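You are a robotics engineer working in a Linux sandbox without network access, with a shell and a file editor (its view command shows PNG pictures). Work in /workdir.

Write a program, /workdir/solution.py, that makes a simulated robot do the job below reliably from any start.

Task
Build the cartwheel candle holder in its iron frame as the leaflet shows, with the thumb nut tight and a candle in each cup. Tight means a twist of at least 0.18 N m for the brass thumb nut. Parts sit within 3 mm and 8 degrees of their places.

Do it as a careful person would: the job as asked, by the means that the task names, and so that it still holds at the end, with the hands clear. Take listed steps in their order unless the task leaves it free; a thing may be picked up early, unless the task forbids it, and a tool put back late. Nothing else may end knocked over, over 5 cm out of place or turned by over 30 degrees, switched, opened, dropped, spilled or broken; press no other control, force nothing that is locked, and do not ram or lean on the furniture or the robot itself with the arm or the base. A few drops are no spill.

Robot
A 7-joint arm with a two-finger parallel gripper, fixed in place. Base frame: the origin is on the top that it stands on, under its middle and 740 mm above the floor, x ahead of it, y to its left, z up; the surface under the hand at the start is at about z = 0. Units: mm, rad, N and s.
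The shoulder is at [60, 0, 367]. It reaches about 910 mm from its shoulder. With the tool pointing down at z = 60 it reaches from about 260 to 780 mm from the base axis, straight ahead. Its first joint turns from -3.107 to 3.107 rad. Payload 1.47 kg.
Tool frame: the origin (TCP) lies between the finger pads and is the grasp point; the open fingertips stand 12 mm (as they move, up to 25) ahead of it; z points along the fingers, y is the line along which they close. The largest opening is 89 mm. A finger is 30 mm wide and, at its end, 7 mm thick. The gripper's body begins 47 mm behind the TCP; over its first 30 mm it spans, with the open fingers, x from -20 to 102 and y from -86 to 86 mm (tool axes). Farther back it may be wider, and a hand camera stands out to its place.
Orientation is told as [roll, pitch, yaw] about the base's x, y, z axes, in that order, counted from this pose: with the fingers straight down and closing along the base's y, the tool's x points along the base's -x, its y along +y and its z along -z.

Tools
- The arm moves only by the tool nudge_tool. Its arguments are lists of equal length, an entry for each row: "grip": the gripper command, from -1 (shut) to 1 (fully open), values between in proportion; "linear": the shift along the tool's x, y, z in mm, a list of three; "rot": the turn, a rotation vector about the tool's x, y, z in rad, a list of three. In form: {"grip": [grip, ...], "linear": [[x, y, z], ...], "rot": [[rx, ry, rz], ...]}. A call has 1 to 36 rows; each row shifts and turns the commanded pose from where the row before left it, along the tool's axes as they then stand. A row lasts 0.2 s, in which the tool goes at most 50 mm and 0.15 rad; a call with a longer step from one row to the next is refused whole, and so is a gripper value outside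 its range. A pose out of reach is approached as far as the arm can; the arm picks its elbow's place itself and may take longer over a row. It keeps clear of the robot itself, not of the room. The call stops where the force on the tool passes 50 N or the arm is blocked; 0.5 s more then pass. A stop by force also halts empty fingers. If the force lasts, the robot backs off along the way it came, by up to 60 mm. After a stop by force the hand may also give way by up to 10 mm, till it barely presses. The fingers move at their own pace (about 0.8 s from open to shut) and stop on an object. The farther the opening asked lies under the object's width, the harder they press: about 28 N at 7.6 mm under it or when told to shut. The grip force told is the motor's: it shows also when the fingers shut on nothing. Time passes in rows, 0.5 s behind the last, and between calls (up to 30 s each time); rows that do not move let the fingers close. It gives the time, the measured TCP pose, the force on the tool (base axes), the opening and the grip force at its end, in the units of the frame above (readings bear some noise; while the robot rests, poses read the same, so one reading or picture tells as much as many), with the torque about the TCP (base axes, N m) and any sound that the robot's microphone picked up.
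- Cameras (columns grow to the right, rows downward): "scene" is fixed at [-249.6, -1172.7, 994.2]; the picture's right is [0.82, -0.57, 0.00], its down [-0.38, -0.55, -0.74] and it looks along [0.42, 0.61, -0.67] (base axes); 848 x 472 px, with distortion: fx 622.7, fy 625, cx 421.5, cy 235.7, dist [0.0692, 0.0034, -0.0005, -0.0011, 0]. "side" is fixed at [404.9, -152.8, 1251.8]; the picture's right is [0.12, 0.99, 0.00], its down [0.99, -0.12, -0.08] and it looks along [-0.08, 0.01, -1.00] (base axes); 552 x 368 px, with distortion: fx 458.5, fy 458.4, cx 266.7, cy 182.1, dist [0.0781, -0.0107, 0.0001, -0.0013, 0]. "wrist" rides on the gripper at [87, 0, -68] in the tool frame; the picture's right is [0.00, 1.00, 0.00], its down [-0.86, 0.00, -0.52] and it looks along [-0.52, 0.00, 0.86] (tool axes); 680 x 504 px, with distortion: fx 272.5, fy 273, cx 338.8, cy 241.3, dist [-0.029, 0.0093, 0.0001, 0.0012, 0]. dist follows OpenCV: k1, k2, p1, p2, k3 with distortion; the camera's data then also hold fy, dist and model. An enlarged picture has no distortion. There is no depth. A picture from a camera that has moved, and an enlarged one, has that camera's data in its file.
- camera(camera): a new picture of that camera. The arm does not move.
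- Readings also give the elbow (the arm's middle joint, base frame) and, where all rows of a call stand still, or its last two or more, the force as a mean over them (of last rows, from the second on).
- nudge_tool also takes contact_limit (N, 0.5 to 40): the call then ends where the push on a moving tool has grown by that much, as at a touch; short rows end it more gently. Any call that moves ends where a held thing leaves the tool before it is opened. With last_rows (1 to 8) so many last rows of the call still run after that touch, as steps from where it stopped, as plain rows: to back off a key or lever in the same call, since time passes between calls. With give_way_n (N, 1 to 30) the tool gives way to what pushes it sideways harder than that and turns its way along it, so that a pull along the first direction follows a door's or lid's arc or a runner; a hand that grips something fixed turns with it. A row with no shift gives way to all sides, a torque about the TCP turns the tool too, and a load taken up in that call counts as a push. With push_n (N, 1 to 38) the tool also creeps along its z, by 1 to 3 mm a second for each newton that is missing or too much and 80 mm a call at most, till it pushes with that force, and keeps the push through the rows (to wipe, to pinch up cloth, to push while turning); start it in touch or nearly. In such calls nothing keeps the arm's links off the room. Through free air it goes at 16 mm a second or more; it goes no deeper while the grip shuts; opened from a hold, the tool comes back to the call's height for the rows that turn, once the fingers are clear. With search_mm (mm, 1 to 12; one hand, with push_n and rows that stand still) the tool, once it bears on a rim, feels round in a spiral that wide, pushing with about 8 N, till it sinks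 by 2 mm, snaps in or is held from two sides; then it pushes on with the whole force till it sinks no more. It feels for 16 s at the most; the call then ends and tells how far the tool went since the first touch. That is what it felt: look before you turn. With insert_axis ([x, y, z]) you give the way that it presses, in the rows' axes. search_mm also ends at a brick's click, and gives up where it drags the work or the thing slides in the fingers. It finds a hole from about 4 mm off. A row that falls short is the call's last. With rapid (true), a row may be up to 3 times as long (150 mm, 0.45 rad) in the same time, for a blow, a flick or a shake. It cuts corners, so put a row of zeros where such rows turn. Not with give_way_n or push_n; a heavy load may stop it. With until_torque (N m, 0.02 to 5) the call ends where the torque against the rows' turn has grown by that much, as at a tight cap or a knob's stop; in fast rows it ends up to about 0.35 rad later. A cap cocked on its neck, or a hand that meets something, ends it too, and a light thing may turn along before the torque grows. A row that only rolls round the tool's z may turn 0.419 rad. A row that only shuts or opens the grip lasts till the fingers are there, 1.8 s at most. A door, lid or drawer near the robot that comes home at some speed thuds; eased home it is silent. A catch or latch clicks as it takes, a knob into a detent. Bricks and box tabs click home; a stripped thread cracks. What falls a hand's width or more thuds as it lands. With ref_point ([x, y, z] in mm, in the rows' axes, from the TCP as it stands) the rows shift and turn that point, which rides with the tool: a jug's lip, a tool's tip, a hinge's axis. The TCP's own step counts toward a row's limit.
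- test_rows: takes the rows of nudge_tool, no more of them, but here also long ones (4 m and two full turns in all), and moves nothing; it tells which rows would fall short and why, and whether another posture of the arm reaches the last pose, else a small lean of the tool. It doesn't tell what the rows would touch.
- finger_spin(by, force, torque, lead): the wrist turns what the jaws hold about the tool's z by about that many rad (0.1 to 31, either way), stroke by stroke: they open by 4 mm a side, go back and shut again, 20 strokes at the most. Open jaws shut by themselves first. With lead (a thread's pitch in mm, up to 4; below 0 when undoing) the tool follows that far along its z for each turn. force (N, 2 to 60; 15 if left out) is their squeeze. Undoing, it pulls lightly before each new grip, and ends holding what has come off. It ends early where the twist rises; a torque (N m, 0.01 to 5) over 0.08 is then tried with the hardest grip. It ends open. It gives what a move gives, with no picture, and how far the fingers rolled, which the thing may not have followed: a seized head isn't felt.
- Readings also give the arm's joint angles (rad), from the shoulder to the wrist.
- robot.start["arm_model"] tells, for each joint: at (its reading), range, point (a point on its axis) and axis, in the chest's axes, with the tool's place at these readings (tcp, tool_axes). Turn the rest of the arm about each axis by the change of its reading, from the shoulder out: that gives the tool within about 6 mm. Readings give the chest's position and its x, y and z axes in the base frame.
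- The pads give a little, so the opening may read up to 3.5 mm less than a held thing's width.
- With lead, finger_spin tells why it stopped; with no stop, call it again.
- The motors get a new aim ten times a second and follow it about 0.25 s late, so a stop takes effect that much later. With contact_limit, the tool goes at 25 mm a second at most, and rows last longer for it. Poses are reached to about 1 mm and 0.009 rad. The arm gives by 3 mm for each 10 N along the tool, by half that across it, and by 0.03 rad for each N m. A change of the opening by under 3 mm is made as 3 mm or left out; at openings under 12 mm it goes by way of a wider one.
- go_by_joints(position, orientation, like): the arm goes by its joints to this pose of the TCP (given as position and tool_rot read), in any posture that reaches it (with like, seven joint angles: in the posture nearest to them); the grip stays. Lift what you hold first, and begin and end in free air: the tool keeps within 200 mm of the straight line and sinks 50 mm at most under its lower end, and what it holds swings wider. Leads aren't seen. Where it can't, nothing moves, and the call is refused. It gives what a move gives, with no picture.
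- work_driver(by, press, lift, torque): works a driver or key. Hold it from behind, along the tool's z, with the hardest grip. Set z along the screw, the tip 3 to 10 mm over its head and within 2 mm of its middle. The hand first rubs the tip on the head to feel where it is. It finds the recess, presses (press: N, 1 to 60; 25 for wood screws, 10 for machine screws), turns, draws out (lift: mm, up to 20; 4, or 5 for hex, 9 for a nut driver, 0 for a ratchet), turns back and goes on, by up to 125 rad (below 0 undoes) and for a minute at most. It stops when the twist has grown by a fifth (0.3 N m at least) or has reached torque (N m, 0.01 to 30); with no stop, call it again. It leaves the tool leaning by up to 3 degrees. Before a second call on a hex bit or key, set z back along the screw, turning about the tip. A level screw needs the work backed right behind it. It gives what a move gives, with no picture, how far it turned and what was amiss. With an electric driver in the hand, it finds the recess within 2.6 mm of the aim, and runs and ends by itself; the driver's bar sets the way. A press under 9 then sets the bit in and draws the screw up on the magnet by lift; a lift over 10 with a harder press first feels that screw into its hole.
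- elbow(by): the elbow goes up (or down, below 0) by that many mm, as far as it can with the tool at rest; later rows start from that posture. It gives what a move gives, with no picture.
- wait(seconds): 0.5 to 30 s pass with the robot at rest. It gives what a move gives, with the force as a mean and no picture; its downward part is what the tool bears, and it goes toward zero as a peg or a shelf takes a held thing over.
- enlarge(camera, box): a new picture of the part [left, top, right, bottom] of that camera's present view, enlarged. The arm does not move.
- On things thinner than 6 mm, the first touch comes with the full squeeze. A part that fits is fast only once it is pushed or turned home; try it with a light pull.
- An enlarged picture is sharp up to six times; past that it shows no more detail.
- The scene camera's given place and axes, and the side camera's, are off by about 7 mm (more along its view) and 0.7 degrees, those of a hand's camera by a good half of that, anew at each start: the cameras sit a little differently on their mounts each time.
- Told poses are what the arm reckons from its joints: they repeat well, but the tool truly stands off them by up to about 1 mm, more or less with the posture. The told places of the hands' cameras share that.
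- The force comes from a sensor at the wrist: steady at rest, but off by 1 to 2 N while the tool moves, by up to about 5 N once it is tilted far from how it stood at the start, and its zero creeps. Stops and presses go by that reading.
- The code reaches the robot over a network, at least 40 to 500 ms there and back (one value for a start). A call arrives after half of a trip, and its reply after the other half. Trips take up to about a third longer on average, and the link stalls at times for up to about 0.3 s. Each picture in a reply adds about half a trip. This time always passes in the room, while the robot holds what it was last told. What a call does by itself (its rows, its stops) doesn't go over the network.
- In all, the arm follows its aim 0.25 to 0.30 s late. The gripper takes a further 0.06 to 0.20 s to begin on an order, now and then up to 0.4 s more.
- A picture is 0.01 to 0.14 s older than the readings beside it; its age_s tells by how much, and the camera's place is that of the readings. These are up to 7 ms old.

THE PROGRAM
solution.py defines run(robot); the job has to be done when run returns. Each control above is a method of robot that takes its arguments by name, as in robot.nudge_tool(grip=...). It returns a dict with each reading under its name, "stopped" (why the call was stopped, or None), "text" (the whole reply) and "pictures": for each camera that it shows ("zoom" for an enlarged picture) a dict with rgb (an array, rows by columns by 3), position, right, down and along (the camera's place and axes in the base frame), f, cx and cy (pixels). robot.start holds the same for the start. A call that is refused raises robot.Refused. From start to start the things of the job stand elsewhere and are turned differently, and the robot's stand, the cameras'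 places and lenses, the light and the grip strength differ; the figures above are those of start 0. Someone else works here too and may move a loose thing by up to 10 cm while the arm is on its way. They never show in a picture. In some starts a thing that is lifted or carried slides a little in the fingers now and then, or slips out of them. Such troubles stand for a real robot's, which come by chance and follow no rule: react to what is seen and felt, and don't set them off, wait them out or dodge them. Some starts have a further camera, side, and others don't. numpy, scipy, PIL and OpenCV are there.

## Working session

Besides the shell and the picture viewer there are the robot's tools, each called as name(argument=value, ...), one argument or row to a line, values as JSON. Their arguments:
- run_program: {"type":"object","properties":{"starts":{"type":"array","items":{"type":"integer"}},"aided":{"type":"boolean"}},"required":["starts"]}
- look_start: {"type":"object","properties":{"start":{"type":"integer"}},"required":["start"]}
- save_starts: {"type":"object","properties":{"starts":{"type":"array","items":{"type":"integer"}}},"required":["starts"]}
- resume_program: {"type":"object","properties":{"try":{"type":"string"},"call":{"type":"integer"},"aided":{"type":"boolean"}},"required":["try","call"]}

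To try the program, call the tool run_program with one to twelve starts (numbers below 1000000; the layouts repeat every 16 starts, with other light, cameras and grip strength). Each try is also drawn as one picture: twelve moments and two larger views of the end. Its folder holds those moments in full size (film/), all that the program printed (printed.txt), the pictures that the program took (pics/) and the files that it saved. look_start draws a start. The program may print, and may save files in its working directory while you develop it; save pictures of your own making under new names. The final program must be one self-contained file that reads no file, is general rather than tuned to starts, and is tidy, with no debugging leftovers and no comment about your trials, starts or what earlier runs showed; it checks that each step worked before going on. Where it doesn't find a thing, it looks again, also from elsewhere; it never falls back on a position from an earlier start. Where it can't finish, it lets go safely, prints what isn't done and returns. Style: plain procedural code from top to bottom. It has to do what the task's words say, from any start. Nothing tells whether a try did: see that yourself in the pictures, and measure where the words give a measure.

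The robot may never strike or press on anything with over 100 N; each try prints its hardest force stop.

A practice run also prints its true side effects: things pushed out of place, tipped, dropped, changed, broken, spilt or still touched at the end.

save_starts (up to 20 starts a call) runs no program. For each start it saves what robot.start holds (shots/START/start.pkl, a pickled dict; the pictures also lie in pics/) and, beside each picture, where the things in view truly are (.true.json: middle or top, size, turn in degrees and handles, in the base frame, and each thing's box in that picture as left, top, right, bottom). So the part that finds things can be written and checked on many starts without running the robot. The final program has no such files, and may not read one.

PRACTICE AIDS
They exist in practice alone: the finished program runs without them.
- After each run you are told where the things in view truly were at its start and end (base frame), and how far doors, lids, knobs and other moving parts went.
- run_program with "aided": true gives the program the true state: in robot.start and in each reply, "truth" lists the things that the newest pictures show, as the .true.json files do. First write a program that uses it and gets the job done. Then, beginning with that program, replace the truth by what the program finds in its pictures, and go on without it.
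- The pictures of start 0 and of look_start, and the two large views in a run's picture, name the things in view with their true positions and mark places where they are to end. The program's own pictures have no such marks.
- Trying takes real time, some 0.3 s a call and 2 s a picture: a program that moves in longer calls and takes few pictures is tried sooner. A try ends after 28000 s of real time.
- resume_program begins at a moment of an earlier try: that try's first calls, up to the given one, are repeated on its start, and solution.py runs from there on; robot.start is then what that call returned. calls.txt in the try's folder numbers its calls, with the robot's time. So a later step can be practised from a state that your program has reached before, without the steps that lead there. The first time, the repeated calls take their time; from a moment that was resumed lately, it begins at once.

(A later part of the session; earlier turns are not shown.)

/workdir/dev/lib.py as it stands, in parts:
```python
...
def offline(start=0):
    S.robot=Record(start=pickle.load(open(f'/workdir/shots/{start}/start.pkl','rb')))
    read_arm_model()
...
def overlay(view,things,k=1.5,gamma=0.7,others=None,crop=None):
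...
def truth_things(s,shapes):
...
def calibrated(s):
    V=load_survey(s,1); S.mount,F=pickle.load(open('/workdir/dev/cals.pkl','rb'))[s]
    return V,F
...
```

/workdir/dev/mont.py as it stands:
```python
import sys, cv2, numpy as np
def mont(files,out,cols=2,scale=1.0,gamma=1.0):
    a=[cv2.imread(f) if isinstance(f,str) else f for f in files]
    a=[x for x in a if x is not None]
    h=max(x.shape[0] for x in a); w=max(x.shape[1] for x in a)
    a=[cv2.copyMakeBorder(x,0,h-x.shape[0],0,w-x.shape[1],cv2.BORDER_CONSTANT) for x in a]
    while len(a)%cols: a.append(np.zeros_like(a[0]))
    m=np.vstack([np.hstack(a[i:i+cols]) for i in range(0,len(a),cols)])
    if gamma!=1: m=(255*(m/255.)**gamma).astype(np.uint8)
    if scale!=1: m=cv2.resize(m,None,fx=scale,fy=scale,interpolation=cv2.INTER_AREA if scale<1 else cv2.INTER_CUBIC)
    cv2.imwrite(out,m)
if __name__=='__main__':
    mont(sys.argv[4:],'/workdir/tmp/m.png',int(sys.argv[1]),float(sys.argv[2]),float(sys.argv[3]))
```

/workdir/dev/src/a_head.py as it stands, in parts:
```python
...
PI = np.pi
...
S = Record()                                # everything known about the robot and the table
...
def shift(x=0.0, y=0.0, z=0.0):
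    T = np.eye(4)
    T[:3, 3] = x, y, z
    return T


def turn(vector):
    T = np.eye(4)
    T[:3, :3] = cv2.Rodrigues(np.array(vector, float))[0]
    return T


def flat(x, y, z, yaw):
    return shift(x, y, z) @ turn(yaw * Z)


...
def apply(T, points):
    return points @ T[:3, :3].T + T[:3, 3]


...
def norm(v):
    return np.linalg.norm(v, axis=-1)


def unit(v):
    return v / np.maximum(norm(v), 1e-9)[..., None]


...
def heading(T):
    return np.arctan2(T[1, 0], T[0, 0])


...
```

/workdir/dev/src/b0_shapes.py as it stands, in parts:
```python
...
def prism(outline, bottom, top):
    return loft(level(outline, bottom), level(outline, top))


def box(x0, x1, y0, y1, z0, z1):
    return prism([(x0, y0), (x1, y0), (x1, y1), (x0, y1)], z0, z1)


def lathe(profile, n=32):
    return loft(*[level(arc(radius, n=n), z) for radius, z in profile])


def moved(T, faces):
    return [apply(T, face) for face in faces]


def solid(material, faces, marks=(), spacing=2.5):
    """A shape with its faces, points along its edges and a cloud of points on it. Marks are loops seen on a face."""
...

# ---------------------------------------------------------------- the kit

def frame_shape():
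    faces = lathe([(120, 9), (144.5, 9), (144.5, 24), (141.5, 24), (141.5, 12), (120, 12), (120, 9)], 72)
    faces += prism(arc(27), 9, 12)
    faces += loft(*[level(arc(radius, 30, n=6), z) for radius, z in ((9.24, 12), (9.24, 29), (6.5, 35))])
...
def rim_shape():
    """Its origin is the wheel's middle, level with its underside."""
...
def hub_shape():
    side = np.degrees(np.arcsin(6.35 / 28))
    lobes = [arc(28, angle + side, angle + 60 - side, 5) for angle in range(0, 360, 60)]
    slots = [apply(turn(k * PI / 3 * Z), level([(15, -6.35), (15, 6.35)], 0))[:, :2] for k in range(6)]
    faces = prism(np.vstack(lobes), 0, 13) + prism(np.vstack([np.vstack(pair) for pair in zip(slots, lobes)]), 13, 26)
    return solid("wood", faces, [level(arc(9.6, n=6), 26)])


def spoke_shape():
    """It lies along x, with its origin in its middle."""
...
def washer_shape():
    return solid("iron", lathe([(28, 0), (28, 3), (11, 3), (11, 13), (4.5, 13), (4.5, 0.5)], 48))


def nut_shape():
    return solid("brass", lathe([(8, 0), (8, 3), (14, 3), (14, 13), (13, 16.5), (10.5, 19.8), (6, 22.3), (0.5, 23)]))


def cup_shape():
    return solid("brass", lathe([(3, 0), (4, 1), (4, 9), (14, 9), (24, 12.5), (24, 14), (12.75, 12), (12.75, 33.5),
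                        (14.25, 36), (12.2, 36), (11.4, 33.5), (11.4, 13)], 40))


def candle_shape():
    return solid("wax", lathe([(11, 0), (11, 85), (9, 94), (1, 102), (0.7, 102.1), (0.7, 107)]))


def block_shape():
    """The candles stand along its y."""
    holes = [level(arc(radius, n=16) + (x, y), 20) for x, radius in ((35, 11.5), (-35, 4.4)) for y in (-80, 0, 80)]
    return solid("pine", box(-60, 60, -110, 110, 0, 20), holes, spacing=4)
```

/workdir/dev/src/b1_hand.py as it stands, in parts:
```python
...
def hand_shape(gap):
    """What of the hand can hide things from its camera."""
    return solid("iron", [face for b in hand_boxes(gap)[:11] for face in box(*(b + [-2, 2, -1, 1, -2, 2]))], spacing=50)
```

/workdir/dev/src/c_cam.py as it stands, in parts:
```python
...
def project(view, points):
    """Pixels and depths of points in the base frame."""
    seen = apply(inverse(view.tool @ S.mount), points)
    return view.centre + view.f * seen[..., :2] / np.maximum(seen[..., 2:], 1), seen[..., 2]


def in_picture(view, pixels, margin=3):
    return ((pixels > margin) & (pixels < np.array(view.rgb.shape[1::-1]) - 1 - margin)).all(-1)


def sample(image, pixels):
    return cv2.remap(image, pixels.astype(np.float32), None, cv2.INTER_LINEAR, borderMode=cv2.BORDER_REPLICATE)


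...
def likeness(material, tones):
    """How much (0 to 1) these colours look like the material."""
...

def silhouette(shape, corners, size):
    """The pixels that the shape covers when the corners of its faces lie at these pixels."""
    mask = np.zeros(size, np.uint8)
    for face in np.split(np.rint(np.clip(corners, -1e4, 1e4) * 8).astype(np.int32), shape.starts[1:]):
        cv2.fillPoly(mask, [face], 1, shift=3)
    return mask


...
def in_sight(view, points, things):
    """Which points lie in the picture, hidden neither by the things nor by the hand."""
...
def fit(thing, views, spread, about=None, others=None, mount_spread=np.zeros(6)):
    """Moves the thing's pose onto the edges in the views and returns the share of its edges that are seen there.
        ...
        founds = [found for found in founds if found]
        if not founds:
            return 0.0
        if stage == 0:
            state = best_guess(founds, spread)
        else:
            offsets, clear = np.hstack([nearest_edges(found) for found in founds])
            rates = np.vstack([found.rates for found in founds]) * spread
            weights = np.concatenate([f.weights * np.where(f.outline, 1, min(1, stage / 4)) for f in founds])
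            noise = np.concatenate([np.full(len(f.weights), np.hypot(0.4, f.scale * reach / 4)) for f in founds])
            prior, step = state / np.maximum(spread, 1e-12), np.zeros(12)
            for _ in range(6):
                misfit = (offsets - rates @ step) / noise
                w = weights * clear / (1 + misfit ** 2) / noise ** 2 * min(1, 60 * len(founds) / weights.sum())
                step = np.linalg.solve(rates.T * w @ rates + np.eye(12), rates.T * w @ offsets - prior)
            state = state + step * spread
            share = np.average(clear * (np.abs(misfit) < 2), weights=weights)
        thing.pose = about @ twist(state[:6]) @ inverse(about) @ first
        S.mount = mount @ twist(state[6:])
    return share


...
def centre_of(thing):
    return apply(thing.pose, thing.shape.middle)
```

View /workdir/tmp/m.png

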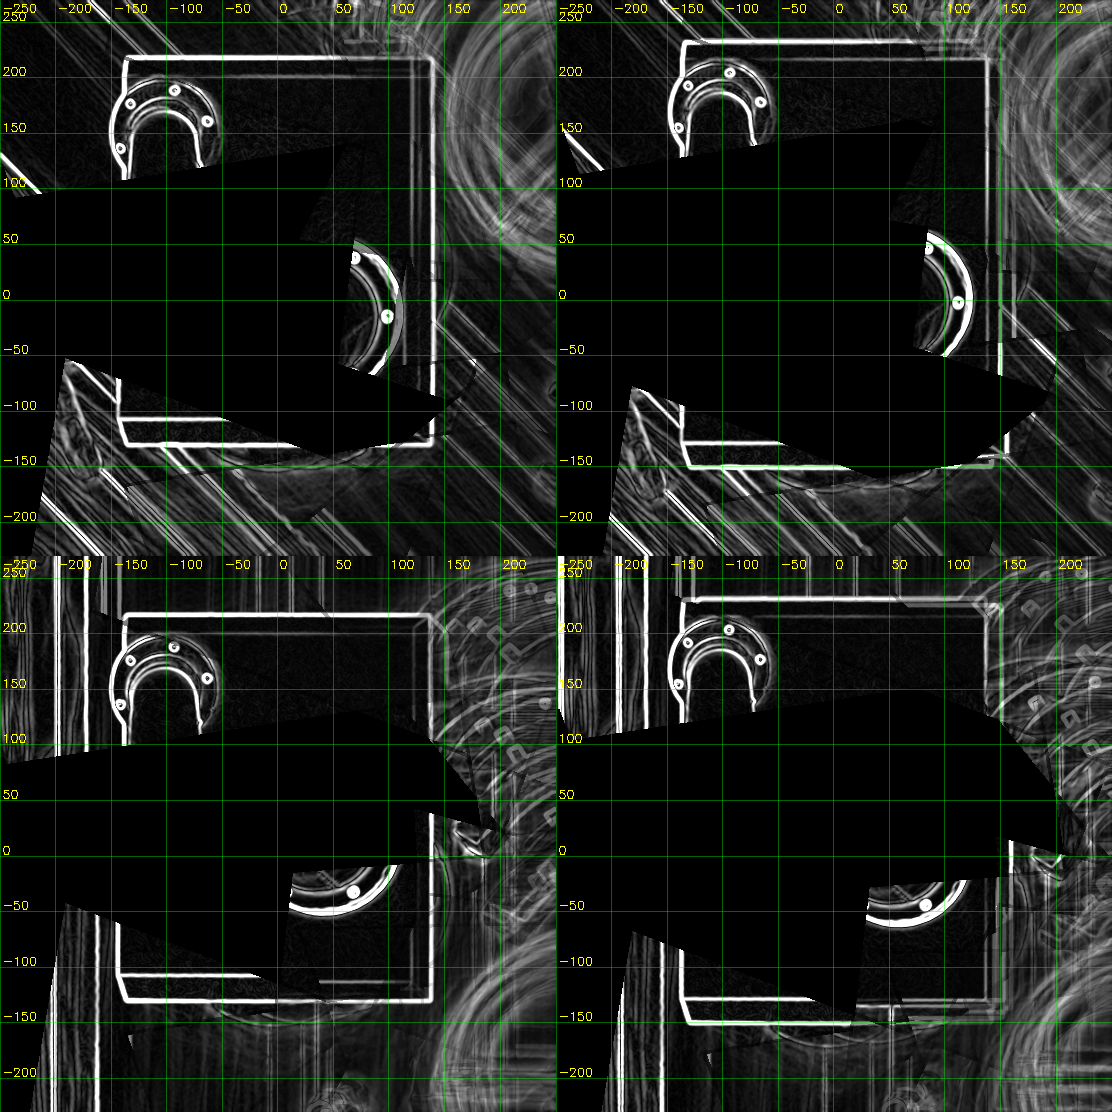

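```bash
cd /workdir && python3 - <<'E'
s=open('dev/src/b0_shapes.py').read()
s=s.replace("box(-60, 60, -110, 110, 0, 20)","box(-62.5, 62.5, -110, 110, 0, 20)")
s+='''def leaflet_shape():
    """It faces -x, with its origin under the middle of its lower edge."""
    panels = [(x, x + 100.5, y, y + 87.5) for x in (-201, -100.5, 0, 100.5) for y in (99, 186.5)]
    marks = [box(*panel, -1, 0)[1] for panel in panels + [(-201, 0, 11, 99), (0, 201, 11, 99)]]
    faces = moved(SHEET, box(-210, 210, 3, 305, -3, 0)) + box(6, 160, -210, 210, 0, 3)
    for y in (-125, 129):
        faces += moved(shift(y=y) @ turn(PI / 2 * X), prism([(8, 3.1), (158, 3.1), (150, 250)], 0, 4))
    return solid("table", faces, moved(SHEET, marks), spacing=5)


def stand_shape():
    """The robot's own foot, plate, first link and mast."""
    faces = lathe([(125, 0), (125, 70)], 24) + box(-138, 138, -130, 217, 70, 100)
    faces += moved(shift(60), lathe([(63, 100), (55, 330)], 16)) + moved(shift(-100, 168), lathe([(32, 100), (32, 900)], 12))
    return solid("iron", faces, spacing=5)


def read_kit():
    """Each kind of thing: how many there are, the turn after which it looks the same, and the ways it may rest."""
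    def kind(shape, count, period, *rests):
        poses = [turn(tilt * Y) if np.isscalar(tilt) else tilt for tilt in rests or [0]]
        poses = [shift(*-apply(T, shape.middle)[:2], -apply(T, shape.tails)[:, 2].min()) @ T for T in poses]
        return Record(shape=shape, count=count, period=np.radians(period), rests=poses)
    S.kinds = dict(frame=kind(frame_shape(), 1, 120), block=kind(block_shape(), 1, 360), rim=kind(rim_shape(), 3, 360),
                   hub=kind(hub_shape(), 1, 60), spoke=kind(spoke_shape(), 6, 180),
                   candle=kind(candle_shape(), 3, 0, PI / 2), cup=kind(cup_shape(), 3, 0, 0, 0.57),
                   washer=kind(washer_shape(), 1, 0), nut=kind(nut_shape(), 1, 0))
    S.things = [Record(kind="stand", shape=stand_shape(), pose=np.eye(4), seat=None)]


def make_thing(kind, pose):
    return Record(kind=kind, shape=S.kinds[kind].shape, pose=pose, seat=None)


def things_of(kind):
    return [thing for thing in S.things if thing.kind == kind]


'''
s=s.replace('''# ---------------------------------------------------------------- the kit
''','''# ---------------------------------------------------------------- the kit

SHEET = turn(PI / 6 * Y) @ turn(-PI / 2 * Z) @ turn(PI / 2 * X)       # the leaflet's page leans back by 30 degrees

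''')
open('dev/src/b0_shapes.py','w').write(s)
E
cat > dev/src/d_find.py <<'E'
# ---------------------------------------------------------------- finding things

def covered(view, things):
    """The pixels of the view that show the hand or one of the things."""
    mask = np.zeros(view.rgb.shape[:2], np.uint8)
    for thing in [Record(shape=hand_shape(round(view.gap)), pose=view.tool), *things]:
        pixels, depth = project(view, apply(thing.pose, thing.shape.tails))
        if in_picture(view, pixels, -300).any():
            mask |= silhouette(thing.shape, pixels, mask.shape, np.minimum.reduceat(depth, thing.shape.starts) > 5)
    return mask


def plan_view(views, images, cells, z):
    """The images laid out on the level z, each cell mostly from the view that sees it most steeply."""
    points = np.dstack([cells, np.full(cells.shape[:2], z)]).astype(np.float32)
    total, weights = 0, 1e-12
    for view, image in zip(views, images):
        pixels = project(view, points)[0]
        steep = unit((view.tool @ S.mount)[:3, 3] - points)[..., 2]
        values = sample(image, pixels)
        weight = in_picture(view, pixels, 0) * np.isfinite(values) * steep ** 16
        total, weights = total + weight * np.nan_to_num(values), weights + weight
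    return (total / weights).astype(np.float32)


def grid(middle, half, cell):
    steps = np.arange(-half, half + 1, cell)
    return np.stack(np.meshgrid(middle[0] + steps, middle[1] + steps), -1)


def find_leaflet(views):
    """The leaflet is where dark drawings and blank paper lie at the right places and heights."""
    rows = {48: ([-100, 100], [-175, -25, 25, 175]), 125: ([-150, -50, 50, 150], [-230, 230]), 170: ([], [-150, -50, 50, 150]),
            225: ([-150, -50, 50, 150], []), 288: ([-170, -110, -50, 50, 110, 170], [])}
    cells, inks = grid(S.shoulder, 900, 6), []
    for view in views:
        red = cv2.resize(view.tones[..., 0], None, fx=0.5, fy=0.5, interpolation=cv2.INTER_AREA)
        ink = np.minimum(cv2.morphologyEx(red, cv2.MORPH_BLACKHAT, np.ones((17, 17))), 0.2)
        inks.append(cv2.resize(cv2.GaussianBlur(ink, (0, 0), 5), view.rgb.shape[1::-1]))
    layers = {up: plan_view(views, inks, cells, apply(SHEET, up * Y)[2]) for up in rows}
    guesses = []
    for yaw in np.arange(-PI, PI, 0.04):
        score = 0
        for up, (dark, blank) in rows.items():
            for side in dark + blank:
                offset = np.rint(apply(turn(yaw * Z) @ SHEET, np.array([side, up, 0]))[1::-1] / -6).astype(int)
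                score = score + np.roll(np.minimum(layers[up], 0.08), offset, (0, 1)) * (1 if side in dark else -1)
        guesses.append((score.max(), yaw, np.unravel_index(score.argmax(), score.shape)))
    _, yaw, cell = max(guesses)
    leaflet = Record(kind="leaflet", shape=leaflet_shape(), pose=flat(*cells[cell], 0, yaw), seat=None)
    fit(leaflet, views, [8, 8, 0, 0, 0, 0.04])
    leaflet.score = fit(leaflet, views, [2, 2, 0, 0, 0, 0.01])
    return leaflet


def yaws_for(kind, rest, step):
    """The turns to try for a thing that rests this way."""
    period = kind.period if rest[2, 2] > 0.99 else 2 * PI
    return np.linspace(0, period, max(1, int(period * kind.shape.radius / step)), endpoint=False)


def candidates(name, views, middle, half, cell=3.0):
    """Poses, the best first, at which the kind's outline is filled with its colour and has little of it around."""
    kind, cells = S.kinds[name], grid(middle, half, cell)
    images = [np.where(covered(view, [t for t in S.things if t.kind != "block"]), np.nan,
                       likeness(kind.shape.material, view.tones)).astype(np.float32) for view in views]
    colour = plan_view(views, images, cells, min(15, kind.shape.middle[2] + kind.rests[0][2, 3]))
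    size = int(kind.shape.radius / cell) + 7
    best, poses, which = np.zeros_like(colour), [], np.zeros(colour.shape, int)
    for rest in kind.rests:
        for yaw in yaws_for(kind, rest, 9):
            poses.append(turn(yaw * Z) @ rest)
            inside = silhouette(kind.shape, apply(poses[-1], kind.shape.tails)[:, :2] / cell + size, (2 * size + 1,) * 2)
            around = cv2.dilate(inside, np.ones((9, 9))) - cv2.dilate(inside, np.ones((3, 3)))
            score = cv2.filter2D(colour, -1, (inside / inside.sum() - around / around.sum()).astype(np.float32))
            which[score > best], best = len(poses) - 1, np.maximum(best, score)
    peaks = np.argwhere((best == cv2.dilate(best, np.ones((9, 9)))) & (best > 0.3))
    peaks = sorted(map(tuple, peaks), key=lambda peak: -best[peak])
    return [shift(*cells[peak]) @ poses[which[peak]] for peak in peaks[:kind.count + 5]]


def best_views(thing, views, count=3):
    """The views that show most of the thing."""
    points = apply(thing.pose, thing.shape.cloud[::1 + len(thing.shape.cloud) // 60])
    others = [other for other in S.things if other is not thing and other.kind != "block"]
    seen = [in_sight(view, points, others).mean() * np.clip(unit((view.tool @ S.mount)[:3, 3] - points[0])[2], 0.6, 1)
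            for view in views]
    return [views[i] for i in np.argsort(seen)[::-1][:count] if seen[i] > max(0.2, 0.6 * max(seen))]


def colour_match(thing, views):
    """The share of the thing's visible surface that has its colour."""
    points, values = apply(thing.pose, thing.shape.cloud[::1 + len(thing.shape.cloud) // 400]), []
    for view in views:
        seen = points[in_sight(view, points, [other for other in S.things if other is not thing] + [thing])]
        if len(seen):
            values += list(likeness(thing.shape.material, sample(view.tones, project(view, seen)[0][None]))[0])
    return np.mean(values) if len(values) > 10 else 0.0


def settle(name, pose, views):
    """The thing of this kind that fits the views best near the pose, in any of the ways that it may rest."""
    kind, thing = S.kinds[name], make_thing(name, pose)
    views, poses = best_views(thing, views), [pose]
    if name == "block":
        poses.append(pose @ turn(PI * Z))
    if name == "hub":
        poses += [pose @ turn(angle * Z) for angle in (-PI / 9, PI / 9)]
    if name == "cup":
        poses = [flat(*centre_of(thing)[:2], 0, yaw) @ rest for rest in kind.rests for yaw in yaws_for(kind, rest, 20)]
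        poses += [seat for seat in block_seats("cup") if norm(seat[:2, 3] - centre_of(thing)[:2]) < 25]
    tries = [make_thing(name, pose) for pose in poses]
    for thing in tries:
        spin = 0 if thing.pose[2, 2] > 0.99 and not kind.period else min(0.2, 5 / kind.shape.radius)
        thing.score = fit(thing, views, [4, 4, 0, 0, 0, spin]) * np.sqrt(colour_match(thing, views))
    return max(tries, key=lambda thing: thing.score)


def block_seats(name):
    """Where the block holds candles and cups."""
    x, z = dict(candle=(35, 5), cup=(-35, 11)).get(name, (0, 0))
    return [block.pose @ shift(x, y, z) for block in things_of("block") for y in (-80, 0, 80) if z]


def find(name, views, middle, half):
    """Adds the things of this kind that the views show and that are not known yet."""
    wanted = S.kinds[name].count
    if len(things_of(name)) >= wanted:
        return
    tries = [settle(name, seat, views) for seat in block_seats(name) if name == "candle"]
    tries += [settle(name, pose, views) for pose in candidates(name, views, middle, half)]
    for thing in sorted(tries, key=lambda thing: -thing.score):
        taken = any(norm(centre_of(thing) - centre_of(other)) < 20 for other in S.things if other.kind != "block")
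        S.log.append((name, centre_of(thing), thing.score, taken))
        if thing.score > 0.3 and not taken and len(things_of(name)) < wanted:
            S.things.append(thing)


E
python3 - <<'E'
s=open('/workdir/dev/src/c_cam.py').read()
s=s.replace('''def silhouette(shape, corners, size):''','''def silhouette(shape, corners, size, used=None):''')
s=s.replace('''    for face in np.split(np.rint(np.clip(corners, -1e4, 1e4) * 8).astype(np.int32), shape.starts[1:]):
        cv2.fillPoly(mask, [face], 1, shift=3)''','''    corners, ends = np.rint(np.clip(corners, -1e4, 1e4) * 8).astype(np.int32), np.r_[shape.starts[1:], len(corners)]
    for start, end in np.c_[shape.starts, ends][slice(None) if used is None else used].tolist():
        cv2.fillPoly(mask, [corners[start:end]], 1, shift=3)''')
open('/workdir/dev/src/c_cam.py','w').write(s)
E
cat > tmp/t3.py <<'E'
exec(open('/workdir/dev/lib.py').read())
import time
offline(0)
for s in map(int,sys.argv[1:]):
    V,F=calibrated(s); V=V[:8]; read_kit(); S.log=[]; t=time.time()
    L=find_leaflet(V); S.things.append(L); print('START',s,'leaflet',L.pose[:2,3],round(heading(L.pose),2),round(L.score,2),round(time.time()-t,1))
    tr=truth_things(s,{k:v.shape for k,v in S.kinds.items()})
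    for k in S.kinds:
        t=time.time(); S.log=[]; find(k,V,S.shoulder,880)
        errs=[]
        for g in tr:
            if g.kind==k:
                d=[norm(centre_of(g)[:2]-centre_of(x)[:2]) for x in things_of(k)]; 
                errs.append(round(min(d),1) if d else 'MISS')
                if k=='cup' and d: errs.append((g.tilt,int(np.degrees(np.arccos(things_of(k)[np.argmin(d)].pose[2,2].clip(-1,1))))))
        print('  ',k,' '.join('%.2f%s'%(l[2],'t'*l[3]) for l in S.log),'|',*errs,'|',round(time.time()-t,1),'s')
    pickle.dump([(t.kind,t.pose) for t in S.things],open(f'tmp/things{s}.pkl','wb'))
    mont([overlay(v,S.things[1:],k=1,others=S.things) for v in V[:8]],f'tmp/s{s}.png',3,.8)
E
python3 tmp/t3.py 13 28
```

```text
START 13 leaflet [475.44 270.06] 0.8 0.59 1.5
   frame 0.29 | MISS | 2.4 s
   block 0.60 0.12 0.12 0.11 0.10 0.09 | | 3.7 s
   rim 0.62 0.59 0.58 0.19 0.14 0.11 0.10 0.07 | 3.2 3.2 3.2 | 4.1 s
   hub 0.55 0.15 0.14 0.11 0.10 0.09 | 2.2 | 2.0 s
   spoke 0.61 0.50 0.47 0.38 0.36 0.35 0.32 0.23 0.22 0.21 0.11 | 0.6 1.0 1.8 0.9 122.7 | 1.9 s
   candle 0.57 0.49 0.44 | 1.5 1.1 0.9 | 1.7 s
   cup 0.53 0.51 0.35 0.18 0.18 0.17 0.16 0.16 | 1.0 (0, 0) 4.0 (39, 32) 0.8 (0, 0) | 7.2 s
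   washer 0.80 0.26 0.18 0.18 0.14 0.14 | | 1.7 s
   nut 0.51 0.20 | | 0.6 s
START 28 leaflet [ 524.99 -236.25] -0.0 0.67 1.7
   frame 0.33 | 2.0 | 2.5 s
   block 0.52 0.43 0.35 0.32 0.30 0.09 | | 4.1 s
   rim 0.68 0.67 0.61 0.39 0.19 0.16 0.15 0.08 | 1.3 2.9 0.4 | 4.0 s
   hub 0.54 0.18 0.17 0.16 0.15 0.12 | 0.9 | 1.8 s
   spoke 0.59 0.56 0.56 0.55 0.53 0.53 0.26 0.24 0.15 0.10 0.10 | 0.8 0.3 1.5 0.7 1.4 | 2.1 s
   candle 0.63 0.53 0.52 | 1.1 1.0 1.1 | 1.7 s
   cup 0.75 0.59 0.39 0.17 0.16 0.16 0.16 0.15 | 1.0 (0, 0) 0.8 (0, 0) 4.8 (39, 32) | 16.3 s
   washer 0.80 0.21 0.17 0.15 0.14 0.12 | | 1.0 s
   nut 0.53 | | 0.6 s
```

```bash
cd /workdir && python3 - <<'E'
s=open('dev/src/c_cam.py').read()
s=s.replace("share = np.average(clear * (np.abs(misfit) < 2), weights=weights)","share = np.average(clear * (np.abs(misfit) < 2), weights=weights * (0.3 + outline))")
s=s.replace("""            weights = np.concatenate([f.weights * np.where(f.outline, 1, min(1, stage / 4)) for f in founds])
""","""            outline = np.concatenate([found.outline for found in founds])
            weights = np.concatenate([found.weights for found in founds]) * np.where(outline, 1, stage / 4) + 1e-9
""")
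open('dev/src/c_cam.py','w').write(s)
s=open('dev/src/b0_shapes.py').read()
s=s.replace("""        poses = [turn(tilt * Y) if np.isscalar(tilt) else tilt for tilt in rests or [0]]
        poses = [shift(*-apply(T, shape.middle)[:2], -apply(T, shape.tails)[:, 2].min()) @ T for T in poses]
""","""        poses = [shift(*-apply(turn(tilt * Y), shape.middle)[:2], z) @ turn(tilt * Y) for tilt, z in rests or [(0, 0)]]
""")
s=s.replace("spoke_shape(), 6, 180)","spoke_shape(), 6, 180, (0, 7.5))").replace("3, 0, PI / 2)","3, 0, (PI / 2, 11))").replace("3, 0, 0, 0.57)","3, 0, (0, 0), (0.69, 2.5))")
open('dev/src/b0_shapes.py','w').write(s)
E
python3 tmp/t3.py 13
```

```text
START 13 leaflet [475.44 270.06] 0.8 0.72 2.0
   frame 0.58 | 0.8 | 1.7 s
   block 0.68 0.14 0.12 0.11 0.11 0.11 | | 3.0 s
   rim 0.62 0.60 0.58 0.20 0.13 0.11 0.11 0.09 | 3.2 3.2 3.2 | 3.6 s
   hub 0.58 0.18 0.17 0.15 0.13 0.11 | 2.2 | 1.5 s
   spoke 0.65 0.57 0.50 0.47 0.40 0.35 0.30 0.30 0.29 0.24 0.11 | 0.6 1.0 1.8 0.9 122.7 | 1.8 s
   candle 0.02 0.00 0.00 | MISS MISS MISS | 1.6 s
   cup 0.68 0.56 0.43 0.30 0.28 0.24 0.19 0.18 | 1.1 (0, 0) 1.8 (39, 39) 3.4 (0, 39) | 9.0 s
   washer 0.89 0.20 0.18 0.16 0.05 0.05 | | 1.0 s
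   nut 0.51 0.20 0.00 0.00 0.00 | | 0.5 s
```

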